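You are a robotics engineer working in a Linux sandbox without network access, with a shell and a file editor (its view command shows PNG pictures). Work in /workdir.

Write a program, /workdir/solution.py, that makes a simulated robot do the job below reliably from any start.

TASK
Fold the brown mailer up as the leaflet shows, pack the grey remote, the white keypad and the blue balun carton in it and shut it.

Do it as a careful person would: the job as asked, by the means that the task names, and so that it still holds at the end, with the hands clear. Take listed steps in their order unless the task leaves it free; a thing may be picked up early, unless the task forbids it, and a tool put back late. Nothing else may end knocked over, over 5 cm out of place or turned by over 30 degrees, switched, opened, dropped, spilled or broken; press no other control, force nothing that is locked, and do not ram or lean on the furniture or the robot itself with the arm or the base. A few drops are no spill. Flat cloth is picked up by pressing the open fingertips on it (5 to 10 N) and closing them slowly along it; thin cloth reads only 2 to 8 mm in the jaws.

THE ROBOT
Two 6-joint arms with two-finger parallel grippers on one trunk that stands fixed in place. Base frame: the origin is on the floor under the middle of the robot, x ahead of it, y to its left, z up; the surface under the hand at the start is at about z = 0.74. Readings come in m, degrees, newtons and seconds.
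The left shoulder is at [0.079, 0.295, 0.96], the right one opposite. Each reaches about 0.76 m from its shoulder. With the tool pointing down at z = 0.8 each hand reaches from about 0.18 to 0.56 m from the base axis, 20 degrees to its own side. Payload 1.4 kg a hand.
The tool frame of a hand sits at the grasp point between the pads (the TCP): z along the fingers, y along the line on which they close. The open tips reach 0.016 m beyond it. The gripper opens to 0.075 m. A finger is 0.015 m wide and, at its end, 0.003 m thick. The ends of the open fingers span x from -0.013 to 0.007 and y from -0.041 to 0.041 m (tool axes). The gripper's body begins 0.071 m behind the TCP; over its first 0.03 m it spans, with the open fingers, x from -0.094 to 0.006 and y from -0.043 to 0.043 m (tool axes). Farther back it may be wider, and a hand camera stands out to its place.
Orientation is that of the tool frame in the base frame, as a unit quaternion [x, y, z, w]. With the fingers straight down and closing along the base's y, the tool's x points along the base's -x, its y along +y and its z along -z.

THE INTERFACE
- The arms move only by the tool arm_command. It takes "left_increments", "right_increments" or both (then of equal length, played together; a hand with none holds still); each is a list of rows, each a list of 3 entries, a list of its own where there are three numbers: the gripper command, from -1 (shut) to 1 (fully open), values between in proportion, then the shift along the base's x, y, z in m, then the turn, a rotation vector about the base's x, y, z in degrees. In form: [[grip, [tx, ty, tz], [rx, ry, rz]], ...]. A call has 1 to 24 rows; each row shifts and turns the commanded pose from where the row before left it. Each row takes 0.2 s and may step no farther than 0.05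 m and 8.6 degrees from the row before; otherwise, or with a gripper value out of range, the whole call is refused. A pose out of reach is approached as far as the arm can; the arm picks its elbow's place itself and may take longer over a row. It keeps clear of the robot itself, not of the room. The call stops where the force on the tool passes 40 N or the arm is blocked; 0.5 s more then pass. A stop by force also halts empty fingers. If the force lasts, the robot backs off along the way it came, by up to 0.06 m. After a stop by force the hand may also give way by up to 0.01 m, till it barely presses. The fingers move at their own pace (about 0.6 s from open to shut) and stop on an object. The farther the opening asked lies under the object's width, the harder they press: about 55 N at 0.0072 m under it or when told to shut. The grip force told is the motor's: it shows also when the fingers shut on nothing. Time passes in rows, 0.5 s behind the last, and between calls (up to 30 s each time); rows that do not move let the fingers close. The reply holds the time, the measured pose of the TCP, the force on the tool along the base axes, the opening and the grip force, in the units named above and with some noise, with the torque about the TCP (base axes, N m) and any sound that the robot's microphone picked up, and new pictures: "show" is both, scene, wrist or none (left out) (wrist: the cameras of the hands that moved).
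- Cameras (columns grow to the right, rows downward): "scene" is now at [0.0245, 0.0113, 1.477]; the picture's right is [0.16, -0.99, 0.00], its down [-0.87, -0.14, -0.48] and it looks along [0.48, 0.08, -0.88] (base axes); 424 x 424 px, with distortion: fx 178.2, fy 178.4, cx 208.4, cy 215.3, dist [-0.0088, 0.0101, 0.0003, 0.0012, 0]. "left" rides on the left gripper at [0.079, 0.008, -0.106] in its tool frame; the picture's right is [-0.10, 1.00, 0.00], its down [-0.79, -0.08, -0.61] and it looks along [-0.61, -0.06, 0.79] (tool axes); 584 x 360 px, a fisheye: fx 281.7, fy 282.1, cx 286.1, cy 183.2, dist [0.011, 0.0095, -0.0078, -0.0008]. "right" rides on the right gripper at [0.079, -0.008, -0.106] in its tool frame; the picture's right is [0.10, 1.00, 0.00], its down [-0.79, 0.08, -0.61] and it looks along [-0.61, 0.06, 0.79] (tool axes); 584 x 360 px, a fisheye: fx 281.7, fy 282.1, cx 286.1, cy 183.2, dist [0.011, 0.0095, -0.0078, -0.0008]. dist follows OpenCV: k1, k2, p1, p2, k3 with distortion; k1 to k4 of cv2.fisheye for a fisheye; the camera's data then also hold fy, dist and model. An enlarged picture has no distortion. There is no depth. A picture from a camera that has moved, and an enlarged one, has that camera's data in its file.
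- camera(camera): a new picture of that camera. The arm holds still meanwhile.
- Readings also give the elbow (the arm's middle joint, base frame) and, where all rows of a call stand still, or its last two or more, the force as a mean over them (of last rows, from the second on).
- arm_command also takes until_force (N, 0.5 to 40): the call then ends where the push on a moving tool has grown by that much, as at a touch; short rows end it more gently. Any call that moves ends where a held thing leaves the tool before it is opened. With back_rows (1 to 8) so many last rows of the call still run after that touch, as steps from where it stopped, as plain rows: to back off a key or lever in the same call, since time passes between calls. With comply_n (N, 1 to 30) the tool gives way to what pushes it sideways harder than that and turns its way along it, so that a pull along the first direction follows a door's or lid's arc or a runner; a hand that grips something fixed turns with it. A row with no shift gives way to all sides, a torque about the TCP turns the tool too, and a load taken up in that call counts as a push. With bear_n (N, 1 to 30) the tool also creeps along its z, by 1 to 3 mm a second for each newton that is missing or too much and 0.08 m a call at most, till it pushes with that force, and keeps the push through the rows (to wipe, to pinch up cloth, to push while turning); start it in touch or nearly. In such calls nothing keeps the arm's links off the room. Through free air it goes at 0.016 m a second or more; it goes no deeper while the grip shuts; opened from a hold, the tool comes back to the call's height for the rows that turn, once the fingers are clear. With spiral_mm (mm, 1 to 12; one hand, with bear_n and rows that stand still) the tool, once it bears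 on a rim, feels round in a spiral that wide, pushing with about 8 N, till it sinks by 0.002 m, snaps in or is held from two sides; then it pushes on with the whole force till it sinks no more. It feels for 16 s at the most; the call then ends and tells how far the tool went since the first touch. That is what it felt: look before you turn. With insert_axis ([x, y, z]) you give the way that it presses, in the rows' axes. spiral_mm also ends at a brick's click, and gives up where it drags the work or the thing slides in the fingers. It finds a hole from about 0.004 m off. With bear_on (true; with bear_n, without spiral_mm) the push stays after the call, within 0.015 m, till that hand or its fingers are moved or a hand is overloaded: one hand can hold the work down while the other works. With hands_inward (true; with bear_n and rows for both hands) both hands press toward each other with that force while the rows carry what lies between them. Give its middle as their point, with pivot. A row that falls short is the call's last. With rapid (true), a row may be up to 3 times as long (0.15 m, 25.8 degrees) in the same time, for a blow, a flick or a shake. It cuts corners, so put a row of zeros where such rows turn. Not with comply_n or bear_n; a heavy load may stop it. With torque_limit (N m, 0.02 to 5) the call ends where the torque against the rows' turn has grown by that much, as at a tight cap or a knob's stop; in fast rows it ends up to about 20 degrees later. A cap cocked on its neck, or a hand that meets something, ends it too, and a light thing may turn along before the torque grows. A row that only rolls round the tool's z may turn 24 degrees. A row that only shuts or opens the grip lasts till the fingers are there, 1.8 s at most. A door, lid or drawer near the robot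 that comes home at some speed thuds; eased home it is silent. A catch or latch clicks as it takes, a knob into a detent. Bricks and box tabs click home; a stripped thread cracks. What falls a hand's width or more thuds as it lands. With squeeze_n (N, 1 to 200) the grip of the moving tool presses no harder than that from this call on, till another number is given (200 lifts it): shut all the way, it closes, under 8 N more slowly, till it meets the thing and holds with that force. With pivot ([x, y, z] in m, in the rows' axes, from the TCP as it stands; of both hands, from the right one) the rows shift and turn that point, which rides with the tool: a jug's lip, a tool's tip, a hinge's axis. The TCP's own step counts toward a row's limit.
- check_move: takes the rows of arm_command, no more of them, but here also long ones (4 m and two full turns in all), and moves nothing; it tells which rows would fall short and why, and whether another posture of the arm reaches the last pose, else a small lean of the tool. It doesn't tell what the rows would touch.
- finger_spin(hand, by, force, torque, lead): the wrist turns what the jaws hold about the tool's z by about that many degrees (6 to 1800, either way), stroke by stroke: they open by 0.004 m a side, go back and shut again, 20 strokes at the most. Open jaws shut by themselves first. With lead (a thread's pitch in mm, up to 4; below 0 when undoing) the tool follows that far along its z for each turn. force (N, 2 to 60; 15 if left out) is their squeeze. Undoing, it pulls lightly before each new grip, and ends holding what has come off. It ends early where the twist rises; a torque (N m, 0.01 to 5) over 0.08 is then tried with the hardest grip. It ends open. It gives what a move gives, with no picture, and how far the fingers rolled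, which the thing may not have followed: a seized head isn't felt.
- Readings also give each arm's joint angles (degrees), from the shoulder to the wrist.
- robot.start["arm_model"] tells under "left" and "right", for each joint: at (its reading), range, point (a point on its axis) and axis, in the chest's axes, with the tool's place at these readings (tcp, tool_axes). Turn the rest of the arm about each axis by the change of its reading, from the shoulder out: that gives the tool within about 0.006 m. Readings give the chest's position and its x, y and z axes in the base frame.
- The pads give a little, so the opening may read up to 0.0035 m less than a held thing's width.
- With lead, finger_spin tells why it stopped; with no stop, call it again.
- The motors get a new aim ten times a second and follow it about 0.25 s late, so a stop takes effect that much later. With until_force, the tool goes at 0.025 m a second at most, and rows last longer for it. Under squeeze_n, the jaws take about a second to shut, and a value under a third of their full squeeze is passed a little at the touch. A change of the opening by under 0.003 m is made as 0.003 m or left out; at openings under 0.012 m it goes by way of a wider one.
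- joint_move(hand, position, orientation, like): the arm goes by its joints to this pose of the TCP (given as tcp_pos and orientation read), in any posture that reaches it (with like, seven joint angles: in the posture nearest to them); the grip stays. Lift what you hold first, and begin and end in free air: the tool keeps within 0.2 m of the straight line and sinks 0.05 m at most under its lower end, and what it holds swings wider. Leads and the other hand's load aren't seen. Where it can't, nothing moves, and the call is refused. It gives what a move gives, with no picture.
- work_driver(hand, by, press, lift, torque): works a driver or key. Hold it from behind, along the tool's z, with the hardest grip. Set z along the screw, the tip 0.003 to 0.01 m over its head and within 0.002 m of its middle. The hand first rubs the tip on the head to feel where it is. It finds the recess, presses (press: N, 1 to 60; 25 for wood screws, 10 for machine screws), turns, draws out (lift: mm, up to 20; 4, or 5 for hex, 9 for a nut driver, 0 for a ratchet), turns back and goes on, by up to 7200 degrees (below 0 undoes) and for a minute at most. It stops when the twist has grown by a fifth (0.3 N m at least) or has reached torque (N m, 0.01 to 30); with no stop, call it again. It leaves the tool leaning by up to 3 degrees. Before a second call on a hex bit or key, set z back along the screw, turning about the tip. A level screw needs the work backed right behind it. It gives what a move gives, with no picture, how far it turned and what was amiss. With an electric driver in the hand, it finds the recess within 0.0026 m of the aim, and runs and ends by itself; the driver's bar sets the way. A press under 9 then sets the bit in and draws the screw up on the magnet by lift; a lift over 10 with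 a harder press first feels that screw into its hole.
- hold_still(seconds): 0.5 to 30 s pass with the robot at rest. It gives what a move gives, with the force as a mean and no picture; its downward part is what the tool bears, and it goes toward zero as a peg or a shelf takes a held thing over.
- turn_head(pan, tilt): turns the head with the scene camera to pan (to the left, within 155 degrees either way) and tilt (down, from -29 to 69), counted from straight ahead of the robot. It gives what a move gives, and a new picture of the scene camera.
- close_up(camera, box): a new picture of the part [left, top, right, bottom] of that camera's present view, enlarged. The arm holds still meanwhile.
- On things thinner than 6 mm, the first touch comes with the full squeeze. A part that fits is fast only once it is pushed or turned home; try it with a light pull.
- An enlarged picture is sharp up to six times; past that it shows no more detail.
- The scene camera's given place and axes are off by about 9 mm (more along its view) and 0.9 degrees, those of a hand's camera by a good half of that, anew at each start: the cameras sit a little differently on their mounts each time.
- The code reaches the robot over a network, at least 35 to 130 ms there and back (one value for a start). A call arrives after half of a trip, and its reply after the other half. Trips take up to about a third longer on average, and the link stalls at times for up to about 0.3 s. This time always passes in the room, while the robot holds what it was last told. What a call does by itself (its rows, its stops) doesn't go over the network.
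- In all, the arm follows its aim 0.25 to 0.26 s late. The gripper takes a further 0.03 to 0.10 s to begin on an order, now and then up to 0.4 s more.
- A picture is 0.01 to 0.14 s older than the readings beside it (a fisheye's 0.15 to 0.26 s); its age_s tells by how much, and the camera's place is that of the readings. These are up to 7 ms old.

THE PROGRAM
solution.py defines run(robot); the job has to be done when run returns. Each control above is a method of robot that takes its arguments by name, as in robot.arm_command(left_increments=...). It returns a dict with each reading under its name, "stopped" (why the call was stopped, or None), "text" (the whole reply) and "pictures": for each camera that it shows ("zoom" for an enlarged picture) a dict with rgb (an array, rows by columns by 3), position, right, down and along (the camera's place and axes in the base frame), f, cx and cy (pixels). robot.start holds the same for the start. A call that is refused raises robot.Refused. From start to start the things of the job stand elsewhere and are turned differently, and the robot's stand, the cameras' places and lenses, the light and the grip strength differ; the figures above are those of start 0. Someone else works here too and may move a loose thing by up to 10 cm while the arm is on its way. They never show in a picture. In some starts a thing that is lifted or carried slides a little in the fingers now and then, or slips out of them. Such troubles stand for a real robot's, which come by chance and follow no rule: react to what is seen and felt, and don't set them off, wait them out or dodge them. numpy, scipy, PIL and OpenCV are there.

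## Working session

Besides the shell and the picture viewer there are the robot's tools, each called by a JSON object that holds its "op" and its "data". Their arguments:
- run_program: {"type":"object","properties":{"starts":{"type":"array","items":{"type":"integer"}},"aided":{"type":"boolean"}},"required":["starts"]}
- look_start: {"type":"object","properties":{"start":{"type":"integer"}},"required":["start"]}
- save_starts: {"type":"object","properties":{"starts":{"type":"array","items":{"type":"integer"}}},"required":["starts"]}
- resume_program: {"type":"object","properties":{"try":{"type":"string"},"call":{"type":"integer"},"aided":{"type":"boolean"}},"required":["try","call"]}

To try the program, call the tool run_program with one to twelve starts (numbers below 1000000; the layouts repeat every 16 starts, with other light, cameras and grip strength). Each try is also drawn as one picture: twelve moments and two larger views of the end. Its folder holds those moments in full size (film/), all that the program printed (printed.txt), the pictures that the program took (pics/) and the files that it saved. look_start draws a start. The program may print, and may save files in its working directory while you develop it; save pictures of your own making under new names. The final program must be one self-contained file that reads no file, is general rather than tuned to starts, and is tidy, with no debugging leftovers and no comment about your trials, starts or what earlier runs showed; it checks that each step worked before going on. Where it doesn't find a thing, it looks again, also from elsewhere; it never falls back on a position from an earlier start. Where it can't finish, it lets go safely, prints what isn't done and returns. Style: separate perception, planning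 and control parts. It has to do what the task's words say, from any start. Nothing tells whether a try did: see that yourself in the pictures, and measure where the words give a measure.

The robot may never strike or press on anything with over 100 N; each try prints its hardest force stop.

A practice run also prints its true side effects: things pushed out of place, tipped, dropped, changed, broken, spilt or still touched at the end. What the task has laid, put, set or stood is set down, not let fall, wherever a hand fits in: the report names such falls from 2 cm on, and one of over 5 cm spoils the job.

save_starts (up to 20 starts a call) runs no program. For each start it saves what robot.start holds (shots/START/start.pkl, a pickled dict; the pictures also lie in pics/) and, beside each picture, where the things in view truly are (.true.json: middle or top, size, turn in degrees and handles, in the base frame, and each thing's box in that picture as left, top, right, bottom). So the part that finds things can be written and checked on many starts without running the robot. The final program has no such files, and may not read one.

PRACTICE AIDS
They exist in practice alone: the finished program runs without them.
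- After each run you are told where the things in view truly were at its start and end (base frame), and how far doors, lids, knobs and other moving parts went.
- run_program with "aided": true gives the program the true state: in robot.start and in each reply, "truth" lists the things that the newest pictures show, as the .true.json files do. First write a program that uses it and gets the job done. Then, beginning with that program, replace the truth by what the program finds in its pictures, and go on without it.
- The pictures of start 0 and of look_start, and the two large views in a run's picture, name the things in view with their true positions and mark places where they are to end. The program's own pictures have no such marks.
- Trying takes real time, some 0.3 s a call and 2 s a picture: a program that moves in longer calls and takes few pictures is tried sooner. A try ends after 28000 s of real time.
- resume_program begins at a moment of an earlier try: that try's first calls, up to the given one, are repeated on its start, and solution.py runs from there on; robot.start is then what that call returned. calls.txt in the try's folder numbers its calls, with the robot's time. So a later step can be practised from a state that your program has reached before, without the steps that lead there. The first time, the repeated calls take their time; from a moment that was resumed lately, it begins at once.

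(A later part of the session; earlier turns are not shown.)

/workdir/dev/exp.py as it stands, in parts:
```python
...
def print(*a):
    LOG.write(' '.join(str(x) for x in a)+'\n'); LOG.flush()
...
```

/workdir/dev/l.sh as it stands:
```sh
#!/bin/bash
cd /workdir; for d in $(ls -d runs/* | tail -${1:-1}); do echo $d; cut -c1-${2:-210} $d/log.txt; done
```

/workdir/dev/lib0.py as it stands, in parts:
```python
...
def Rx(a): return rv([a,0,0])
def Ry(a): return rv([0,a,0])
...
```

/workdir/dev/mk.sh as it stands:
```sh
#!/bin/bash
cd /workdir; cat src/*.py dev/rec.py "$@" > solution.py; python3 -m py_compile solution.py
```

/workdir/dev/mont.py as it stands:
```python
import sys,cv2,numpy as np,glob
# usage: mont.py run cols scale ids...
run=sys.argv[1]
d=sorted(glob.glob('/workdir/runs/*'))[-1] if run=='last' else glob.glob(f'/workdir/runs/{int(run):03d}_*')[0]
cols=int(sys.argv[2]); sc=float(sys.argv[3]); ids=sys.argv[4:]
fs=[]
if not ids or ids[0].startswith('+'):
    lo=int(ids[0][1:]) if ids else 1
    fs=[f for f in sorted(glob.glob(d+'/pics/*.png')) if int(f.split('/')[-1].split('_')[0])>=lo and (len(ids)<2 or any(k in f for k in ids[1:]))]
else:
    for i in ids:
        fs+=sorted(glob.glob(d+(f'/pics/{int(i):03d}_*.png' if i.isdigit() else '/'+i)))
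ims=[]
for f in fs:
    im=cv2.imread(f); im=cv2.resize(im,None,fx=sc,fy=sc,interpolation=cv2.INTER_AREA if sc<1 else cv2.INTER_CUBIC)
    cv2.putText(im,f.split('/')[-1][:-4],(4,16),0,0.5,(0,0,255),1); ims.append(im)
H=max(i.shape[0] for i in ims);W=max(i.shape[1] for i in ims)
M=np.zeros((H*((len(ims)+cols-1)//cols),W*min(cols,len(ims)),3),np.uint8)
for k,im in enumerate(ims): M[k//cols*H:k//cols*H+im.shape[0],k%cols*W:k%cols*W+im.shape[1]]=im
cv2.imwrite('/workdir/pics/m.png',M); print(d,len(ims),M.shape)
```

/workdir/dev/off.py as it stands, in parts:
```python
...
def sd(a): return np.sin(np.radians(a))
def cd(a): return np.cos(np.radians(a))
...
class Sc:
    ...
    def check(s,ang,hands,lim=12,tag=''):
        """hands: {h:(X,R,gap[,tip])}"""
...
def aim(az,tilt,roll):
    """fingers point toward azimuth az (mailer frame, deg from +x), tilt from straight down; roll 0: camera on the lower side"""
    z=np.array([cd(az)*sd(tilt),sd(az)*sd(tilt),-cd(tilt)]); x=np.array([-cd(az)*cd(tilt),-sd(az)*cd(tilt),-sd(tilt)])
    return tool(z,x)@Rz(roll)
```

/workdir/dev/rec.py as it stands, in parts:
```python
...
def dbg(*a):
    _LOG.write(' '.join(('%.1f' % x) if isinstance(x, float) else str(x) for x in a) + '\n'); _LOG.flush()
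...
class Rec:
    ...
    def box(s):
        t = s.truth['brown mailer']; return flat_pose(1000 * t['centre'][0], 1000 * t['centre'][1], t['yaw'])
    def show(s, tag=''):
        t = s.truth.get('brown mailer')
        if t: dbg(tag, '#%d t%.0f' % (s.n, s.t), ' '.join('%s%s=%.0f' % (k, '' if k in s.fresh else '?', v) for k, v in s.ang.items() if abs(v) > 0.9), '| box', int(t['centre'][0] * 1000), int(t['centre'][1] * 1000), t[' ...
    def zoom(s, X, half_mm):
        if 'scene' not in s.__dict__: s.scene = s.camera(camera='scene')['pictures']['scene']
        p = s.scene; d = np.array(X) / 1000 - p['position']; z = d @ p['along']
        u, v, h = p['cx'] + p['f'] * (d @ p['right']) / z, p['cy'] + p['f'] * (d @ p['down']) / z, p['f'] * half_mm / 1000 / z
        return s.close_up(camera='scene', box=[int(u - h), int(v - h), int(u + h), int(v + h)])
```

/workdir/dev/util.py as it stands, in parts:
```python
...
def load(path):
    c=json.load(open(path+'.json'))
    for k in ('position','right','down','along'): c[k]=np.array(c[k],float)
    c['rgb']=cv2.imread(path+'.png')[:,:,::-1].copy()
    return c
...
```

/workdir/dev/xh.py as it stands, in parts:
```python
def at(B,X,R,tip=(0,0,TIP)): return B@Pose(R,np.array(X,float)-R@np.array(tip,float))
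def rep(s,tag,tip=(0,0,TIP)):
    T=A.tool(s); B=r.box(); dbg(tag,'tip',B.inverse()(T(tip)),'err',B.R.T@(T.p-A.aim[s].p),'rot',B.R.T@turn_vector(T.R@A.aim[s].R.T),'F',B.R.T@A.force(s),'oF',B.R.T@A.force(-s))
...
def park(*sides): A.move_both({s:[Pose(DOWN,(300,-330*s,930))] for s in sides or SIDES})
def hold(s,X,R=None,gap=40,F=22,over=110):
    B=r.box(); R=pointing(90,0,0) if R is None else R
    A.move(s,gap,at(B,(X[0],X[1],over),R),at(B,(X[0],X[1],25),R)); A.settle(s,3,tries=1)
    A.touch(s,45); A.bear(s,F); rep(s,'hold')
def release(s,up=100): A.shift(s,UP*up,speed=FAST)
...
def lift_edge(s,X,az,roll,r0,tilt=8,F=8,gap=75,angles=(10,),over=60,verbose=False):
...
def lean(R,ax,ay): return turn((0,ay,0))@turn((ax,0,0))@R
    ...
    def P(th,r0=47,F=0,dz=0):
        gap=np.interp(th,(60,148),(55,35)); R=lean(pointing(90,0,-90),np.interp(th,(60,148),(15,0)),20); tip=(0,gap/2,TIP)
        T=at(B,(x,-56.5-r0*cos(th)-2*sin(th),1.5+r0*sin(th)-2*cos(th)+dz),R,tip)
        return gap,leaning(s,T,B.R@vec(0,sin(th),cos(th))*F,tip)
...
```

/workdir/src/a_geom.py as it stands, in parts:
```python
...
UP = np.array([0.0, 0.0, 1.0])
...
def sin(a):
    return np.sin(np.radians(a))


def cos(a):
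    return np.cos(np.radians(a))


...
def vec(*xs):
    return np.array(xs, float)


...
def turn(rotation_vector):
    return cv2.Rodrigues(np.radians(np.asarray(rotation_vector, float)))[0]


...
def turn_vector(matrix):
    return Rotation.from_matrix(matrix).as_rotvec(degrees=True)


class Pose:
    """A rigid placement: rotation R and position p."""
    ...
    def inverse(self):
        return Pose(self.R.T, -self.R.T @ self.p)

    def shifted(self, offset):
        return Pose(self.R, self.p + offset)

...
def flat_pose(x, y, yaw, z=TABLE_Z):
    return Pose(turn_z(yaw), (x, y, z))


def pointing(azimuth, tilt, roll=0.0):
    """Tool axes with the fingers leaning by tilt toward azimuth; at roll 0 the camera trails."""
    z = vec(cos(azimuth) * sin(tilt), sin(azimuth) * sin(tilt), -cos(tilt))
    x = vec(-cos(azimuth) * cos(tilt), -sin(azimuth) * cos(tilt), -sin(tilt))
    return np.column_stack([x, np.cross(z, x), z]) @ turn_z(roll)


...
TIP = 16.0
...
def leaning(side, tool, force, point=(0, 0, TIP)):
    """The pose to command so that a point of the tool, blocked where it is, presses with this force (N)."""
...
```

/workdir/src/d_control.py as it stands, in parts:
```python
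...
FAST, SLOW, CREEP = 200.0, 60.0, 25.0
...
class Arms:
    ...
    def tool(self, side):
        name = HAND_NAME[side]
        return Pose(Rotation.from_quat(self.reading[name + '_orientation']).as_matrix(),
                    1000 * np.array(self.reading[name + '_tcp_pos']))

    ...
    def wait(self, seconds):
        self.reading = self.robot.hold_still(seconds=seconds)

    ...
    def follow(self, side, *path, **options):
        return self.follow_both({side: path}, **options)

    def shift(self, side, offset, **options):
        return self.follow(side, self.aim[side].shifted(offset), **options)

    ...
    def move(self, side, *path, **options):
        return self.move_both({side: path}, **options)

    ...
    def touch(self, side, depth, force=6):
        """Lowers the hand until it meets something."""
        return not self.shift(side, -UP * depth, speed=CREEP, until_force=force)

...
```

View /workdir/start0/pics/000_scene.png

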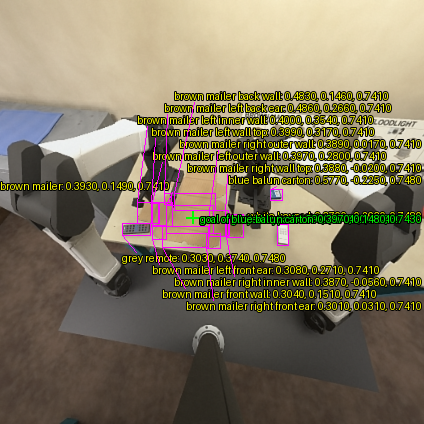

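```bash
cd /workdir; sed -n 38,50p runs/028_start8/calls.txt | cut -c1-150
cat > dev/x5.py <<'E'
def body():
    release(-1,40); hold(-1,(-20,25),lean(pointing(70,0,0),0,-20),gap=0,F=28,over=40)
    for tilt,F in ((7,16),(7,19),(4,19),(10,19)):
        ok=lift_edge(1,(40,-123),90,-90,67,tilt,F,angles=(4,8,14,20,28,36),over=70)
        r.show()
        if ok: A.wait(6)
        A.shift(1,r.box().R@vec(0,-30,20),speed=FAST); r.show('let go')
        if ok: break
    r.zoom(r.box()((0,-60,0)),150)
E
dev/mk.sh dev/xh.py dev/x5.py
```

```text
38 58.6 s arm_command
39 60.6 s arm_command
40 62.8 s arm_command
41 64.3 s arm_command
42 65.3 s arm_command
43 67.5 s arm_command
44 70.4 s arm_command
45 71.2 s arm_command
46 73.1 s arm_command
47 74.8 s arm_command
48 77.0 s arm_command
49 77.8 s arm_command
50 78.5 s arm_command
```

{"op": "resume_program", "data": {"try": "028_start8", "call": 48, "aided": true}}

```text
start 8: the program ran to its end; ended at 129 s after 44 calls; force stops 0; side effects: spares box is still touched; picture: runs/038_start8/film.png
truly, at the start (base frame, m): brown mailer middle [0.404, -0.056, 0.741], turned -81.0 degrees; grey remote middle [0.433, 0.285, 0.748], turned -63.0 degrees; brown mailer inside top [0.408, -0.055, 0.743], turned -81.0 degrees; white keypad middle [0.31, -0.368, 0.748], turned 151.0 degrees; blue balun carton middle [0.486, -0.356, 0.748], turned 136.0 degrees; brown mailer left front ear middle [0.298, 0.049, 0.741], turned to -0.0 degrees (shut 90.0, open 0.0); brown mailer right front ear middle [0.334, -0.188, 0.741], turned to -0.0 degrees (shut 90.0, open 0.0); brown mailer left outer wall middle [0.384, 0.075, 0.741], turned to -0.0 degrees (shut 90.0, open 0.0); brown mailer left wall top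 middle [0.378, 0.111, 0.741], turned to 0.0 degrees (shut 90.0, open 0.0); brown mailer front wall middle [0.315, -0.069, 0.741], turned to 0.0 degrees (shut 90.0, open 0.0); brown mailer right wall top middle [0.429, -0.223, 0.741], turned to 0.0 degrees (shut 90.0, open 0.0); brown mailer right inner wall middle [0.435, -0.259, 0.741], turned to 0.0 degrees (shut 90.0, open 0.0); brown mailer left inner wall middle [0.372, 0.147, 0.741], turned to 0.0 degrees (shut 90.0, open 0.0); brown mailer right outer wall middle [0.424, -0.186, 0.741], turned to -0.0 degrees (shut 90.0, open 0.0); brown mailer left back ear middle [0.473, 0.076, 0.741], turned to 0.0 degrees (shut 90.0, open 0.0); brown mailer right back ear middle [0.509, -0.161, 0.741], turned to 0.0 degrees (shut 90.0, open 0.0)
truly, at the end (base frame, m): brown mailer middle [0.412, -0.016, 0.741], turned -81.0 degrees; grey remote middle [0.433, 0.285, 0.748], turned -63.0 degrees; brown mailer inside top [0.416, -0.015, 0.743], turned -81.0 degrees; blue balun carton middle [0.486, -0.356, 0.748], turned 136.0 degrees; brown mailer front wall middle [0.324, -0.03, 0.742], turned to 0.4 degrees (shut 90.0, open 0.0); brown mailer back wall middle [0.501, -0.002, 0.741], turned to 0.0 degrees (shut 90.0, open 0.0); brown mailer left outer wall middle [0.392, 0.115, 0.741], turned to 0.0 degrees (shut 90.0, open 0.0); brown mailer left back ear middle [0.481, 0.117, 0.742], turned to 0.2 degrees (shut 90.0, open 0.0); brown mailer right front ear middle [0.344, -0.148, 0.742], turned to 0.0 degrees (shut 90.0, open 0.0); brown mailer left wall top middle [0.386, 0.151, 0.742], turned to 0.0 degrees (shut 90.0, open 0.0); brown mailer left front ear middle [0.306, 0.089, 0.742], turned to 0.1 degrees (shut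 90.0, open 0.0); brown mailer right outer wall middle [0.433, -0.146, 0.742], turned to 0.3 degrees (shut 90.0, open 0.0); brown mailer lid middle [0.589, 0.012, 0.742], turned to -0.0 degrees (shut 90.0, open 0.0); brown mailer right back ear middle [0.519, -0.121, 0.742], turned to 0.0 degrees (shut 90.0, open 0.0); brown mailer left lid wing middle [0.571, 0.123, 0.742], turned to 0.0 degrees (shut 90.0, open 0.0); brown mailer right wall top middle [0.439, -0.183, 0.742], turned to -0.0 degrees (shut 90.0, open 0.0)
truly, parts that move: brown mailer left front ear turns from 90 (shut) to 0 (open) degrees: -0 at the start, -0 to 0.1 on the way, 0.1 at the end; brown mailer right front ear turns from 90 (shut) to 0 (open) degrees: -0 at the start, -0 to -0 on the way, 0 at the end; brown mailer left outer wall turns from 90 (shut) to 0 (open) degrees: -0 at the start, -0 to -0 on the way, 0 at the end; brown mailer left wall top turns from 90 (shut) to 0 (open) degrees: 0 at the start, 0 to 0.1 on the way, 0 at the end; brown mailer front wall turns from 90 (shut) to 0 (open) degrees: 0 at the start, 0 to 11.5 on the way, 0.4 at the end; brown mailer right wall top turns from 90 (shut) to 0 (open) degrees: 0 at the start, 0 to 0 on the way, -0 at the end; brown mailer right inner wall turns from 90 (shut) to 0 (open) degrees: 0 at the start, 0 to 0 on the way, 0 at the end; brown mailer left inner wall turns from 90 (shut) to 0 (open) degrees: 0 at the start, 0 to 0 on the way, 0 at the end
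```

```bash
cd /workdir; dev/l.sh
```

```text
runs/038_start8
hold tip [-15.7  22.1   3.1] err [ 1.4 -2.4 -4.7] rot [-1.4  0.8 -0.1] F [-7.7  1.  27.8] oF [-0.4  0.1  0.8]
edge tilt 7 F 16 [  44.8 -135.2    1.3] [  44.1 -118.9    1.4] [  46.7 -114.8    1.9] F [-2.1 -5.9 -0.1] 4:3(1.7) 8:6(1.9) 14:0(22.5)
 #14 t96  | box 403 -10 -86.0 
let go #15 t97  | box 403 -10 -86.0 
edge tilt 7 F 19 [  43.  -140.4    1.3] [  41.6 -124.5    0.7] [  43.  -115.7    1.7] F [-3.1 -7.2  1.6] 4:3(1.8) 8:6(2.1) 14:11(2.2) 20:0(21.9)
 #24 t108  | box 406 -12 -84.0 
let go #25 t108  | box 406 -12 -84.0 
edge tilt 4 F 19 [  44.4 -141.9    1.7] [  40.2 -120.6    1.3] [  43.5 -114.5    2.6] F [  4.4 -14.9   1. ] 4:2(1.0) 8:6(1.5) 14:12(1.5) 20:0(25.2)
 #34 t119  | box 410 -15 -82.0 
let go #35 t120  | box 410 -15 -82.0 
edge tilt 10 F 19 [  44.5 -141.4    0.3] [  41.2 -120.6    0.1] [  43.4 -115.9    3. ] F [-2.5 -7.5  1.1] 4:0(33.9)
 #41 t128  | box 412 -16 -81.0 
let go #42 t129  | box 412 -16 -81.0 
```

```bash
cd /workdir; cat > dev/t6.py <<'E'
exec(open('/workdir/dev/off.py').read())
def lean(R,ax,ay): return Ry(ay)@Rx(ax)@R
S=Sc(0.40)
for H in (((-10,92,3),lean(aim(0,0,0),0,-15),0),((-10,92,3),lean(aim(45,0,0),0,-15),0)):
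  for th in (0,30,50):
    S.check({},{'left':H,'right':((40,56.5-179.5*cd(th),179.5*sd(th)),aim(90,7,-90),75,(0,37.5,16))},tag=str(th))
for H in (((-40,15,3),lean(aim(70,0,0),0,-15),0),):
  for th,ax,ay,gap in ((25,50,15,60),(45,35,20,55),(60,15,20,55),(100,8,20,45),(148,0,20,35)):
    S.check({'front':th,'back':20},{'left':H,'right':((72,-56.5-47*cd(th),47*sd(th)),lean(aim(90,0,-90),ax,ay),gap,(0,gap/2,16))},tag=str(th))
E
python3 dev/t6.py; cut -c1-200 runs/037_start8/log.txt | tail -28
```

```text
0 | l q[ 33  67  51  54  78 -56] tip/back:-0 | r q[ 53  39 106  31  96 -38] tip/front:0 | arms 48 (fore,wrist)
30 | l q[ 33  67  51  54  78 -56] tip/back:-0 | r q[ 50  32  95  49  95 -40] | arms 2 (fore,wrist)
50 | l q[ 33  67  51  54  78 -56] tip/back:-0 | r q[ 46  34  79  62  95 -44] | arms 2 (fore,finger)
0 | l q[ 31  76  33  63  77 -14] tip/back:-1 | r q[ 53  39 106  31  96 -38] tip/front:0 | arms 51 (cam,finger)
30 | l q[ 31  76  33  63  77 -14] tip/back:-1 | r q[ 50  32  95  49  95 -40] | arms 18 (fore,wrist)
50 | l q[ 31  76  33  63  77 -14] tip/back:-1 | r q[ 46  34  79  62  95 -44] | arms 2 (fore,rail)
25 | l q[30 52 82 39 77 11] tip/base:-0 | r q[ 63  24 149 -32 127 -34] tip/front:-0 | arms 94 (cam,finger)
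45 | l q[30 52 82 39 77 11] tip/base:-0 | r q[ 52  15 145 -18 106 -37] tip/front:-0 finger/front:3 | arms 94 (rail,finger)
60 | l q[30 52 82 39 77 11] tip/base:-0 | r q[ 41  19 129   8  85 -46] tip/front:-0 finger/front:4 | arms 66 (rail,finger)
100 | l q[30 52 82 39 77 11] tip/base:-0 | r q[ 36  25 116  20  79 -51] tip/front:-0 | arms 52 (rail,finger)
148 | l q[30 52 82 39 77 11] tip/base:-0 | r q[ 31  37 102  30  73 -57] tip/front:-0 | arms 23 (rail,finger)
hold tip [-61.5  19.7   1.3] err [ 0.8 -2.3 -4.9] rot [-0.6  0.4 -0.2] F [-3.7  1.4 27.4] oF [-0.5  0.3  0.7]
15 tip [  74.2 -105.2   11.4] err [ 2.2 -2.7 -0.4] rot [-0.2 -0.  -0.2] F [ 2.1 -5.2  1.1] oF [-5.   2.2 28.3]
 #9 t139 fearR=27 front=32 | box 399 -2 -89.0 
30 tip [ 73.1 -94.3  22.4] err [ 3.  -4.5 -4.5] rot [-0.5 -0.2 -0. ] F [-1.4 -3.5 -5. ] oF [-4.6  1.  27.4]
 #10 t140 fearR=27 front=45 | box 399 -2 -89.0 
50 tip [ 70.6 -82.9  35.3] err [ 1.9 -4.4 -5. ] rot [-0.6 -0.4  0.1] F [-0.5 -2.2 -7.8] oF [-4.7  2.6 28.4]
 #11 t141 fearR=27 front=59 | box 399 -3 -88.0 
70 tip [ 71.2 -71.1  45.5] err [ 3.4 -4.7 -3.2] rot [-0.4 -0.8 -0.3] F [ 2.8 -8.5 -2.2] oF [-4.8  2.7 27. ]
 #12 t142 fearR=27 front=72 | box 401 -4 -87.0 
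90 tip [ 71.1 -57.2  48.8] err [ 2.4 -5.8 -2.4] rot [-0.6 -0.1 -0.9] F [ 2.3 -8.6  1.4] oF [-5.4  2.6 27.7]
 #13 t142 fearR=27 front=87 | box 402 -4 -87.0 
110 tip [ 70.4 -50.4  46.3] err [  1.1 -12.2  -2. ] rot [-2.4 -0.  -1.1] F [ 1.4 -9.2  3.6] oF [-4.2  2.3 27.5]
 #14 t143 fearR=27 front=95 | box 402 -4 -86.0 
130 tip [ 69.4 -51.1  38.2] err [  2.4 -17.6  -1.3] rot [-3.3 -0.  -1.2] F [  0.9 -10.9   4.3] oF [-5.   2.5 27. ]
 #15 t144 fearR=27 front=95 | box 407 -6 -84.0 
148 tip [ 68.4 -52.9  28.7] err [  2.1 -23.1   0.7] rot [-4.8 -0.2 -1.1] F [  0.4 -12.1   5. ] oF [-4.   2.7 26.7]
 #16 t145 fearR=27 front=95 | box 409 -7 -83.0 
 #17 t151 fearR=26 front=95 | box 409 -7 -82.0 
 #18 t156 fearR=26 front=95 | box 410 -7 -82.0 
 #19 t162 fearR=26 front=95 | box 410 -7 -82.0 
out #22 t164 fearR=26 front=55 | box 410 -7 -82.0 
 #23 t175 fearR=26 front=55 | box 410 -8 -82.0 
hold tip [-59.8   6.8  -1.5] err [-2.6 -1.9 -5.2] rot [-0.5  0.8  0. ] F [ 4.4  2.2 26.9] oF [ 0.2  0.3 -0.2]
```

```bash
cd /workdir; cat > dev/t6.py <<'E'
exec(open('/workdir/dev/off.py').read())
def lean(R,ax,ay): return Ry(ay)@Rx(ax)@R
S=Sc(0.40)
for H in (((-15,92,3),lean(aim(0,0,0),10,-25),0),((-15,92,3),lean(aim(30,0,0),0,-25),0)):
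 for ay in (0,15):
  for th in (30,45):
    S.check({},{'left':H,'right':((45,56.5-179.5*cd(th),179.5*sd(th)),lean(aim(90,7,-90),0,ay),75,(0,37.5,16))},tag=str((th,ay)))
E
python3 dev/t6.py
```

```text
(30, 0) | l q[ 32  52  83  23  75 -53] tip/back:0 | r q[ 49  31  96  49  95 -41] | arms 17 (fore,wrist)
(45, 0) | l q[ 32  52  83  23  75 -53] tip/back:0 | r q[ 46  32  85  58  95 -44] | arms 1 (wrist,finger)
(30, 15) | l q[ 32  52  83  23  75 -53] tip/back:0 | r q[ 44  21 110  33  84 -44] | arms 34 (wrist,finger)
(45, 15) | l q[ 32  52  83  23  75 -53] tip/back:0 | r q[ 41  22  99  43  84 -47] | arms 10 (wrist,finger)
(30, 0) | l q[ 28  65  57  46  68 -29] tip/back:-0 | r q[ 49  31  96  49  95 -41] | arms 41 (fore,wrist)
(45, 0) | l q[ 28  65  57  46  68 -29] tip/back:-0 | r q[ 46  32  85  58  95 -44] | arms 27 (fore,wrist)
(30, 15) | l q[ 28  65  57  46  68 -29] tip/back:-0 | r q[ 44  21 110  33  84 -44] | arms 73 (fore,finger)
(45, 15) | l q[ 28  65  57  46  68 -29] tip/back:-0 | r q[ 41  22  99  43  84 -47] | arms 43 (fore,finger)
```

```bash
cd /workdir; cat >> dev/xh.py <<'E'
def peel(s,X,d,R,r0,F,angles,gap=75,over=60,speed=60):
    B=r.box(); d=vec(*d,0); tip=(0,np.sign(R[:,1]@d)*-gap/2,TIP); X=vec(*X,0)
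    L=lambda: B.inverse()(A.tool(s)(tip))
    A.move(s,gap,at(B,X-11*d+UP*over,R,tip)); A.move(s,at(B,X-11*d+UP*14,R,tip))
    A.touch(s,32,force=9); t0=L(); T=Pose(B.R@R,A.tool(s)(tip)-B.R@R@tip)
    A.follow(s,leaning(s,T,-4*UP,tip),leaning(s,T.shifted(B.R@d*18),B.R@(3*d-4*UP),tip),speed=25); t1=L()
    T=Pose(B.R@R,A.tool(s)(tip)-B.R@R@tip); T.p[2]=min(T.p[2],(B(t0)-B.R@R@tip)[2])
    path=[leaning(s,T,B.R@(F*d-4*UP),tip)]*2
    for a in angles:
        radial=d*cos(a)-UP*sin(a); X=r0*(d-radial)
        path.append(leaning(s,T.shifted(B.R@X),B.R@(F*radial+1.0*UP),tip))
    A.follow(s,*path,speed=speed); sink=(L()-t1-X)@radial
    dbg('peel F',F,t0,t1,L(),'sink',sink); r.show()
    return sink<=10
E
cat > dev/x5.py <<'E'
def body():
    release(-1,40); hold(-1,(-15,92),lean(pointing(30,0,0),0,-25),gap=0,F=26,over=40)
    for tilt,F in ((7,10),(7,13),(4,13)):
        ok=peel(1,(45,-123),(0,1),lean(pointing(90,tilt,-90),0,8),179.5,F,angles=(2,5,10,16,24,32,42),over=70)
        if ok: A.wait(6); r.show(); r.zoom(r.box()((0,0,0)),200)
        A.shift(1,r.box().R@vec(0,-50,20),speed=FAST); r.show('let go')
        if ok: break
    r.zoom(r.box()((0,0,0)),200)
E
dev/mk.sh dev/xh.py dev/x5.py
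```

```text
(no output)
```

{"op": "resume_program", "data": {"try": "028_start8", "call": 48, "aided": true}}

```text
start 8: the program ran to its end; ended at 114 s after 22 calls; force stops 0; side effects: spares box back is still touched; picture: runs/039_start8/film.png
truly, at the start (base frame, m): brown mailer middle [0.404, -0.056, 0.741], turned -81.0 degrees; grey remote middle [0.433, 0.285, 0.748], turned -63.0 degrees; brown mailer inside top [0.408, -0.055, 0.743], turned -81.0 degrees; white keypad middle [0.31, -0.368, 0.748], turned 151.0 degrees; blue balun carton middle [0.486, -0.356, 0.748], turned 136.0 degrees; brown mailer left front ear middle [0.298, 0.049, 0.741], turned to -0.0 degrees (shut 90.0, open 0.0); brown mailer right front ear middle [0.334, -0.188, 0.741], turned to -0.0 degrees (shut 90.0, open 0.0); brown mailer left outer wall middle [0.384, 0.075, 0.741], turned to -0.0 degrees (shut 90.0, open 0.0); brown mailer left wall top middle [0.378, 0.111, 0.741], turned to 0.0 degrees (shut 90.0, open 0.0); brown mailer front wall middle [0.315, -0.069, 0.741], turned to 0.0 degrees (shut 90.0, open 0.0); brown mailer right wall top middle [0.429, -0.223, 0.741], turned to 0.0 degrees (shut 90.0, open 0.0); brown mailer right inner wall middle [0.435, -0.259, 0.741], turned to 0.0 degrees (shut 90.0, open 0.0); brown mailer left inner wall middle [0.372, 0.147, 0.741], turned to 0.0 degrees (shut 90.0, open 0.0); brown mailer right outer wall middle [0.424, -0.186, 0.741], turned to -0.0 degrees (shut 90.0, open 0.0); brown mailer left back ear middle [0.473, 0.076, 0.741], turned to 0.0 degrees (shut 90.0, open 0.0); brown mailer right back ear middle [0.509, -0.161, 0.741], turned to 0.0 degrees (shut 90.0, open 0.0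)
truly, at the end (base frame, m): brown mailer middle [0.405, -0.012, 0.752], turned -86.0 degrees; grey remote middle [0.433, 0.285, 0.748], turned -63.0 degrees; brown mailer inside top [0.409, -0.012, 0.753], turned -86.0 degrees; white keypad middle [0.31, -0.368, 0.748], turned 151.0 degrees; blue balun carton middle [0.486, -0.356, 0.748], turned 136.0 degrees; brown mailer back wall middle [0.494, -0.006, 0.741], turned to 11.0 degrees (shut 90.0, open 0.0); brown mailer lid middle [0.582, 0.0, 0.742], turned to 0.3 degrees (shut 90.0, open 0.0); brown mailer left back ear middle [0.484, 0.114, 0.742], turned to 0.2 degrees (shut 90.0, open 0.0); brown mailer left lid wing middle [0.574, 0.112, 0.742], turned to 0.3 degrees (shut 90.0, open 0.0); brown mailer right back ear middle [0.501, -0.126, 0.742], turned to 0.1 degrees (shut 90.0, open 0.0); brown mailer front wall middle [0.317, -0.019, 0.77], turned to 0.5 degrees (shut 90.0, open 0.0); brown mailer left outer wall middle [0.396, 0.119, 0.753], turned to 2.2 degrees (shut 90.0, open 0.0); brown mailer right lid wing middle [0.59, -0.111, 0.742], turned to 0.1 degrees (shut 90.0, open 0.0); brown mailer right front ear middle [0.327, -0.138, 0.769], turned to -0.0 degrees (shut 90.0, open 0.0); brown mailer tuck flap middle [0.666, 0.006, 0.742], turned to -0.0 degrees (shut 90.0, open 0.0); brown mailer right outer wall middle [0.414, -0.144, 0.753], turned to 1.8 degrees (shut 90.0, open 0.0)
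truly, parts that move: brown mailer left front ear turns from 90 (shut) to 0 (open) degrees: -0 at the start, -0 to 0.1 on the way, 0 at the end; brown mailer right front ear turns from 90 (shut) to 0 (open) degrees: -0 at the start, -0 to -0 on the way, -0 at the end; brown mailer left outer wall turns from 90 (shut) to 0 (open) degrees: -0 at the start, -0 to 2.3 on the way, 2.2 at the end; brown mailer left wall top turns from 90 (shut) to 0 (open) degrees: 0 at the start, 0 to 0.1 on the way, 0 at the end; brown mailer front wall turns from 90 (shut) to 0 (open) degrees: 0 at the start, -0.1 to 7.7 on the way, 0.5 at the end; brown mailer right wall top turns from 90 (shut) to 0 (open) degrees: 0 at the start, 0 to 0 on the way, 0 at the end; brown mailer right inner wall turns from 90 (shut) to 0 (open) degrees: 0 at the start, 0 to 0 on the way, 0 at the end; brown mailer left inner wall turns from 90 (shut) to 0 (open) degrees: 0 at the start, 0 to 0 on the way, 0 at the end
```

```bash
cd /workdir; dev/l.sh
```

```text
runs/039_start8
hold tip [-5.9 91.8  5.1] err [  8.8  -1.5 -17.1] rot [-1.   0.5 -0.2] F [-9.2 -5.2 19.1] oF [-0.8 -0.5 -0.5]
peel F 10 [  48.8 -136.4    0.2] [  49.7 -119.2    0.3] [ 48.8 -52.9 119.1] sink 15.9
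 #11 t96  | box 401 -9 -87.0 
let go #12 t97  | box 401 -9 -87.0 
peel F 13 [  45.2 -135.7    0.1] [  43.7 -119.5   -0.1] [ 48.5 -71.4 117.8] sink 3.0
 #17 t106 back=38 outerR=1 outerL=2 front=8 | box 416 -11 -86.0 tilt 38
 #18 t113 back=38 outerR=1 outerL=2 front=8 | box 416 -11 -86.0 tilt 38
let go #21 t114 back=11 outerR=2 outerL=2 | box 405 -12 -86.0 tilt 11
```

```bash
cd /workdir; tail -3 runs/039_start8/calls.txt; python3 - <<'E'
import re
s=open('/workdir/dev/rec.py').read()
s=s.replace("t = s.truth['brown mailer']; return flat_pose(1000 * t['centre'][0], 1000 * t['centre'][1], t['yaw'])",
"t = s.truth['brown mailer']; B = flat_pose(1000 * t['centre'][0], 1000 * t['centre'][1], t['yaw'])\n        return B @ Pose(None, (0, -56.5 * (1 - cos(t['tilt'])), 0))")
open('/workdir/dev/rec.py','w').write(s)
E
cat >> dev/xh.py <<'E'
def front_pose(B,th,r0=47,F=0,dz=0,x=72):
    s=1; gap=np.interp(th,(60,148),(55,35)); R=lean(pointing(90,0,-90),np.interp(th,(25,45,60,148),(50,35,20,0)),20); tip=(0,gap/2,TIP)
    T=at(B,(x,-56.5-r0*cos(th)-2*sin(th),1.5+r0*sin(th)-2*cos(th)+dz),R,tip)
    return gap,leaning(s,T,B.R@vec(0,sin(th),cos(th))*F,tip)
def fold_front2(to=148):
    B=r.box(); s=1; P=lambda *a: front_pose(B,*a)
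    g,T=P(22,45)
    A.move(s,g,T.shifted(B.R@vec(0,-45,40)),T.shifted(B.R@vec(0,-45,0))); A.move(s,T,speed=SLOW); rep(s,'under',(0,g/2,TIP)); r.show()
    A.follow(s,*P(28,45,3)); r.show()
    release(-1,60); hold(-1,(-45,18),lean(pointing(70,0,0),0,-15),gap=0,F=28,over=60); r.show(); r.zoom(B((0,-30,30)),200)
    B=r.box()
    for th in (35,50,70,90,110,130,to):
        A.follow(s,*P(th,47,5),speed=50); rep(s,th,(0,A.opening[s]/2,TIP)); r.show()
    for k in range(2): A.wait(5); r.show()
    r.zoom(B((0,-30,30)),160)
    A.follow(s,P(to-25)[1],P(to-50)[1],P(to-75)[1],P(to-85,80)[1],P(to-85,80,0,50)[1],speed=100); r.show('out'); A.wait(10); r.show()
E
cat > dev/x5.py <<'E'
def body():
    fold_front2()
    park(1); r.zoom(r.box()((0,0,30)),200)
E
dev/mk.sh dev/xh.py dev/x5.py
```

```text
68 113.2 s close_up
69 114.2 s arm_command
70 114.2 s close_up
```

{"op": "resume_program", "data": {"try": "039_start8", "call": 70, "aided": true}}

```text
start 8: the program ran to its end; ended at 161 s after 25 calls; force stops 0; side effects: spares box is still touched; picture: runs/040_start8/film.png
truly, at the start (base frame, m): brown mailer middle [0.404, -0.056, 0.741], turned -81.0 degrees; grey remote middle [0.433, 0.285, 0.748], turned -63.0 degrees; brown mailer inside top [0.408, -0.055, 0.743], turned -81.0 degrees; white keypad middle [0.31, -0.368, 0.748], turned 151.0 degrees; blue balun carton middle [0.486, -0.356, 0.748], turned 136.0 degrees; brown mailer left front ear middle [0.298, 0.049, 0.741], turned to -0.0 degrees (shut 90.0, open 0.0); brown mailer right front ear middle [0.334, -0.188, 0.741], turned to -0.0 degrees (shut 90.0, open 0.0); brown mailer left outer wall middle [0.384, 0.075, 0.741], turned to -0.0 degrees (shut 90.0, open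 0.0); brown mailer left wall top middle [0.378, 0.111, 0.741], turned to 0.0 degrees (shut 90.0, open 0.0); brown mailer front wall middle [0.315, -0.069, 0.741], turned to 0.0 degrees (shut 90.0, open 0.0); brown mailer right wall top middle [0.429, -0.223, 0.741], turned to 0.0 degrees (shut 90.0, open 0.0); brown mailer right inner wall middle [0.435, -0.259, 0.741], turned to 0.0 degrees (shut 90.0, open 0.0); brown mailer left inner wall middle [0.372, 0.147, 0.741], turned to 0.0 degrees (shut 90.0, open 0.0); brown mailer right outer wall middle [0.424, -0.186, 0.741], turned to -0.0 degrees (shut 90.0, open 0.0); brown mailer left back ear middle [0.473, 0.076, 0.741], turned to 0.0 degrees (shut 90.0, open 0.0); brown mailer right back ear middle [0.509, -0.161, 0.741], turned to 0.0 degrees (shut 90.0, open 0.0)
truly, at the end (base frame, m): brown mailer middle [0.414, -0.018, 0.741], turned -81.0 degrees; grey remote middle [0.433, 0.285, 0.748], turned -63.0 degrees; brown mailer inside top [0.418, -0.017, 0.743], turned -81.0 degrees; white keypad middle [0.31, -0.368, 0.748], turned 151.0 degrees; blue balun carton middle [0.486, -0.356, 0.748], turned 136.0 degrees; brown mailer back wall middle [0.502, -0.003, 0.75], turned to 15.3 degrees (shut 90.0, open 0.0); brown mailer left outer wall middle [0.393, 0.112, 0.742], turned to 0.7 degrees (shut 90.0, open 0.0); brown mailer left back ear middle [0.481, 0.115, 0.75], turned to 0.2 degrees (shut 90.0, open 0.0); brown mailer left wall top middle [0.386, 0.149, 0.742], turned to 0.0 degrees (shut 90.0, open 0.0); brown mailer front wall middle [0.326, -0.033, 0.742], turned to 0.8 degrees (shut 90.0, open 0.0); brown mailer left front ear middle [0.307, 0.086, 0.742], turned to -0.0 degrees (shut 90.0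, open 0.0); brown mailer left inner wall middle [0.381, 0.184, 0.743], turned to 0.0 degrees (shut 90.0, open 0.0); brown mailer lid middle [0.586, 0.011, 0.774], turned to -0.0 degrees (shut 90.0, open 0.0); brown mailer left lid wing middle [0.568, 0.121, 0.774], turned to 0.3 degrees (shut 90.0, open 0.0); brown mailer right back ear middle [0.52, -0.122, 0.75], turned to 0.1 degrees (shut 90.0, open 0.0); brown mailer right outer wall middle [0.436, -0.148, 0.742], turned to 0.4 degrees (shut 90.0, open 0.0)
truly, parts that move: brown mailer left front ear turns from 90 (shut) to 0 (open) degrees: -0 at the start, -0 to 0.1 on the way, -0 at the end; brown mailer right front ear turns from 90 (shut) to 0 (open) degrees: -0 at the start, -0.1 to -0 on the way, -0.1 at the end; brown mailer left outer wall turns from 90 (shut) to 0 (open) degrees: -0 at the start, -0 to 2.3 on the way, 0.7 at the end; brown mailer left wall top turns from 90 (shut) to 0 (open) degrees: 0 at the start, 0 to 0.1 on the way, 0 at the end; brown mailer front wall turns from 90 (shut) to 0 (open) degrees: 0 at the start, -0.1 to 7.7 on the way, 0.8 at the end; brown mailer right wall top turns from 90 (shut) to 0 (open) degrees: 0 at the start, 0 to 0 on the way, -0 at the end; brown mailer right inner wall turns from 90 (shut) to 0 (open) degrees: 0 at the start, 0 to 0 on the way, -0 at the end; brown mailer left inner wall turns from 90 (shut) to 0 (open) degrees: 0 at the start, 0 to 0 on the way, 0 at the end
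```

```bash
cd /workdir; dev/l.sh
```

```text
runs/040_start8
  NOTE 2 right hand out of reach, approached as far as the arm can : row 7 (row 7: the arm would meet the robot's body; short by 0.011 m and 0.0 degrees)
under tip [  69.  -100.8   17.2] err [-2.4 -2.1  0.4] rot [-0.5  1.  -0.5] F [ 1.  -3.6  3.3] oF [-6.9 -0.  26.2]
 #3 t119 back=13 outerL=2 outerR=2 | box 405 -12 -86.0 tilt 13
 #4 t120 back=17 outerL=2 outerR=2 | box 406 -12 -86.0 tilt 17
hold tip [-42.4  16.3   3.2] err [  4.7   0.3 -14. ] rot [-0.4  0.5  0.2] F [-8.   0.2 21.2] oF [ 0.7 -1.4  0.3]
 #9 t126 back=15 | box 414 -17 -81.0 
35 tip [ 65.6 -84.8  38.2] err [-4.3  1.1  3.3] rot [ 1.2  2.4 -1.5] F [ 0.7 -1.3 -3.9] oF [-7.5  1.2 27.4]
 #12 t128 back=15 | box 414 -17 -81.0 
50 tip [ 63.  -68.3  48.9] err [-6.9  7.   6.1] rot [ 2.7  2.6 -1.7] F [-0.4 -0.  -3.6] oF [-7.1  1.7 26.8]
 #13 t129 back=15 | box 414 -17 -81.0 
70 tip [ 64.1 -51.7  55.5] err [-6.7  8.8  6.3] rot [ 2.6  2.2 -1.9] F [ 1.2 -3.9  1.1] oF [-6.3  1.6 26.9]
 #14 t130 back=15 | box 414 -17 -81.0 
90 tip [ 65.4 -41.9  55.1] err [-6.5  3.5  3.5] rot [ 1.2  1.7 -1.6] F [ 1.6 -5.4  1.2] oF [-6.2  2.2 27.2]
 #15 t131 back=15 | box 414 -17 -81.0 
110 tip [ 66.6 -28.7  49.9] err [-5.9  2.2  1.9] rot [ 0.6  1.6 -1.7] F [ 1.3 -5.2  1.5] oF [-7.1  2.  25.9]
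 #16 t132 back=15 | box 414 -17 -81.0 
130 tip [ 66.9 -16.4  40.5] err [-6.   2.3  2. ] rot [ 0.8  1.5 -1.8] F [ 1.3 -4.9  1. ] oF [-6.2  1.4 26.8]
 #17 t133 back=15 | box 414 -17 -81.0 
148 tip [67.8 -9.1 29.1] err [-5.4  2.3  2.6] rot [ 0.8  1.3 -1.7] F [ 1.  -5.   0.9] oF [-7.   2.1 26.1]
 #18 t134 back=15 | box 414 -17 -81.0 
 #19 t139 back=15 | box 414 -17 -81.0 
 #20 t145 back=15 | box 414 -18 -81.0 
out #22 t148 back=15 | box 414 -18 -81.0 
 #23 t158 back=15 | box 414 -18 -81.0 
```

```bash
cd /workdir; ls runs/040_start8/pics runs/040_start8/film; python3 - <<'E'
import pickle,numpy as np
np.set_printoptions(precision=3,suppress=True)
for c in pickle.load(open('/workdir/runs/040_start8/rec.pkl','rb'))[:12]:
    print(c['n'],c['name'],c['box']['centre'],c['box']['yaw'],c['box']['tilt'],c['ang'].get('front'),c['ang'].get('back'),c['r'].get('right_tcp_pos'),c['r'].get('left_tcp_pos'))
E
python3 dev/mont.py last 2 0.8 +60 zoom
```

```text
runs/040_start8/film:
00_75s.png
01_81s.png
02_88s.png
03_96s.png
04_103s.png
05_113s.png
06_126s.png
07_127s.png
08_134s.png
09_145s.png
10_158s.png
11_161s.png

runs/040_start8/pics:
090_zoom.json
090_zoom.png
102_scene.json
102_scene.png
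103_zoom.json
103_zoom.png
115_zoom.json
115_zoom.png
120_zoom.json
120_zoom.png
0 start [0.405, -0.012, 0.752] -86.0 11 0.5 11.0 [0.338, -0.0576, 0.9011] [0.4939, 0.0059, 0.758]
1 hold_still [0.405, -0.012, 0.752] -86.0 11 0.5 11.0 [0.3374, -0.0581, 0.9011] [0.494, 0.0059, 0.758]
2 arm_command [0.405, -0.012, 0.752] -86.0 11 0.5 11.1 [0.2692, -0.1119, 0.7935] [0.4939, 0.0059, 0.758]
3 arm_command [0.405, -0.012, 0.754] -86.0 13 0.4 13.3 [0.3142, -0.0989, 0.7864] [0.494, 0.0059, 0.758]
4 arm_command [0.406, -0.012, 0.758] -86.0 17 0.5 16.9 [0.3207, -0.0954, 0.7955] [0.4941, 0.0059, 0.758]
5 arm_command [0.408, -0.012, 0.758] -86.0 17 0.5 16.5 [0.3212, -0.0951, 0.7954] [0.4994, -0.0042, 0.7973]
6 arm_command [0.408, -0.012, 0.758] -86.0 17 0.5 16.5 [0.3217, -0.0949, 0.7956] [0.4115, 0.0434, 0.7864]
7 arm_command [0.408, -0.012, 0.758] -86.0 17 0.5 16.6 [0.3218, -0.0948, 0.7956] [0.422, 0.0365, 0.7796]
8 arm_command [0.407, -0.012, 0.756] -86.0 15 5.2 16.4 [0.3215, -0.0951, 0.7952] [0.4222, 0.0362, 0.7727]
9 arm_command [0.414, -0.017, 0.741] -81.0 0 0.7 15.3 [0.3193, -0.096, 0.7928] [0.4232, 0.0316, 0.7587]
10 camera [0.414, -0.017, 0.741] -81.0 0 0.7 15.3 None None
11 close_up [0.414, -0.017, 0.741] -81.0 0 0.7 15.3 None None
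/workdir/runs/040_start8 4 (678, 678, 3)
```

View /workdir/pics/m.png

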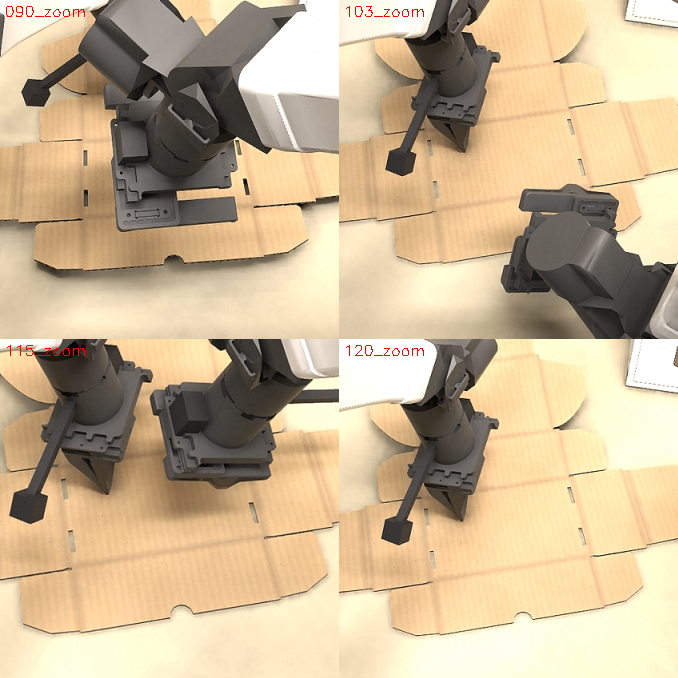

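```bash
cd /workdir; cat >> dev/xh.py <<'E'
def blend(R0,R1,t): return turn(np.clip(t,0,1)*turn_vector(R1@R0.T))@R0
def front_pose(B,th,r0=47,F=0,dz=0,x=72):
    s=1; gap=np.interp(th,(60,148),(55,35)); tip=(0,gap/2,TIP)
    R=blend(pointing(115,58,-90),lean(pointing(90,0,-90),np.interp(th,(70,148),(20,0)),20),(th-10)/60)
    T=at(B,(x,-56.5-r0*cos(th)-2*sin(th),1.5+r0*sin(th)-2*cos(th)+dz),R,tip)
    return gap,leaning(s,T,B.R@vec(0,sin(th),cos(th))*F,tip)
def fold_front2(to=148):
    B=r.box(); s=1; P=lambda *a: front_pose(B,*a)
    g,T=P(0,32,0,14,62); back=B.R@vec(cos(115),sin(115),0)*-42
    A.move(s,g,T.shifted(back+UP*50),T.shifted(back)); A.move(s,T,speed=SLOW); A.touch(s,30,9); rep(s,'under',(0,g/2,TIP)); r.show()
    release(-1,60); hold(-1,(-45,18),lean(pointing(70,0,0),0,-15),gap=0,F=28,over=60); r.show()
    B=r.box()
    for th,r0 in ((10,33),(25,38),(45,44),(70,47),(90,47),(110,47),(130,47),(to,47)):
        A.follow(s,*P(th,r0,5),speed=50); rep(s,th,(0,A.opening[s]/2,TIP)); r.show()
    for k in range(2): A.wait(5); r.show()
    r.zoom(B((0,-30,30)),160)
    A.follow(s,P(to-25)[1],P(to-50)[1],P(to-75)[1],P(to-78,85)[1],P(to-78,85,0,50)[1],speed=100); r.show('out'); A.wait(10); r.show()
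E
dev/mk.sh dev/xh.py dev/x5.py
```

```text
(no output)
```

{"op": "resume_program", "data": {"try": "039_start8", "call": 70, "aided": true}}

```text
start 8: the program ran to its end; ended at 162 s after 25 calls; force stops 0; side effects: spares box is still touched; picture: runs/041_start8/film.png
truly, at the start (base frame, m): brown mailer middle [0.404, -0.056, 0.741], turned -81.0 degrees; grey remote middle [0.433, 0.285, 0.748], turned -63.0 degrees; brown mailer inside top [0.408, -0.055, 0.743], turned -81.0 degrees; white keypad middle [0.31, -0.368, 0.748], turned 151.0 degrees; blue balun carton middle [0.486, -0.356, 0.748], turned 136.0 degrees; brown mailer left front ear middle [0.298, 0.049, 0.741], turned to -0.0 degrees (shut 90.0, open 0.0); brown mailer right front ear middle [0.334, -0.188, 0.741], turned to -0.0 degrees (shut 90.0, open 0.0); brown mailer left outer wall middle [0.384, 0.075, 0.741], turned to -0.0 degrees (shut 90.0, open 0.0); brown mailer left wall top middle [0.378, 0.111, 0.741], turned to 0.0 degrees (shut 90.0, open 0.0); brown mailer front wall middle [0.315, -0.069, 0.741], turned to 0.0 degrees (shut 90.0, open 0.0); brown mailer right wall top middle [0.429, -0.223, 0.741], turned to 0.0 degrees (shut 90.0, open 0.0); brown mailer right inner wall middle [0.435, -0.259, 0.741], turned to 0.0 degrees (shut 90.0, open 0.0); brown mailer left inner wall middle [0.372, 0.147, 0.741], turned to 0.0 degrees (shut 90.0, open 0.0); brown mailer right outer wall middle [0.424, -0.186, 0.741], turned to -0.0 degrees (shut 90.0, open 0.0); brown mailer left back ear middle [0.473, 0.076, 0.741], turned to 0.0 degrees (shut 90.0, open 0.0); brown mailer right back ear middle [0.509, -0.161, 0.741], turned to 0.0 degrees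 (shut 90.0, open 0.0)
truly, at the end (base frame, m): brown mailer middle [0.403, -0.015, 0.741], turned -86.0 degrees; grey remote middle [0.433, 0.285, 0.748], turned -63.0 degrees; brown mailer inside top [0.407, -0.014, 0.743], turned -86.0 degrees; white keypad middle [0.31, -0.368, 0.748], turned 151.0 degrees; blue balun carton middle [0.486, -0.356, 0.748], turned 136.0 degrees; brown mailer back wall middle [0.492, -0.008, 0.749], turned to 12.2 degrees (shut 90.0, open 0.0); brown mailer left outer wall middle [0.394, 0.117, 0.742], turned to 0.6 degrees (shut 90.0, open 0.0); brown mailer left back ear middle [0.482, 0.111, 0.748], turned to 0.2 degrees (shut 90.0, open 0.0); brown mailer left wall top middle [0.391, 0.154, 0.742], turned to 0.0 degrees (shut 90.0, open 0.0); brown mailer front wall middle [0.314, -0.021, 0.742], turned to 0.1 degrees (shut 90.0, open 0.0); brown mailer left front ear middle [0.306, 0.099, 0.742], turned to 0.0 degrees (shut 90.0, open 0.0); brown mailer left inner wall middle [0.389, 0.19, 0.743], turned to 0.0 degrees (shut 90.0, open 0.0); brown mailer lid middle [0.578, -0.002, 0.767], turned to 0.0 degrees (shut 90.0, open 0.0); brown mailer left lid wing middle [0.57, 0.109, 0.767], turned to 0.3 degrees (shut 90.0, open 0.0); brown mailer right back ear middle [0.5, -0.128, 0.748], turned to 0.1 degrees (shut 90.0, open 0.0); brown mailer right outer wall middle [0.413, -0.146, 0.742], turned to 0.6 degrees (shut 90.0, open 0.0)
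truly, parts that move: brown mailer left front ear turns from 90 (shut) to 0 (open) degrees: -0 at the start, -0 to -0 on the way, 0 at the end; brown mailer right front ear turns from 90 (shut) to 0 (open) degrees: -0 at the start, -0 to -0 on the way, -0 at the end; brown mailer left outer wall turns from 90 (shut) to 0 (open) degrees: -0 at the start, -0 to 2.2 on the way, 0.6 at the end; brown mailer left wall top turns from 90 (shut) to 0 (open) degrees: 0 at the start, 0 to 0 on the way, 0 at the end; brown mailer front wall turns from 90 (shut) to 0 (open) degrees: 0 at the start, 0 to 0.5 on the way, 0.1 at the end; brown mailer right wall top turns from 90 (shut) to 0 (open) degrees: 0 at the start, 0 to 0 on the way, -0 at the end; brown mailer right inner wall turns from 90 (shut) to 0 (open) degrees: 0 at the start, 0 to 0 on the way, -0 at the end; brown mailer left inner wall turns from 90 (shut) to 0 (open) degrees: 0 at the start, 0 to 0 on the way, 0 at the end
```

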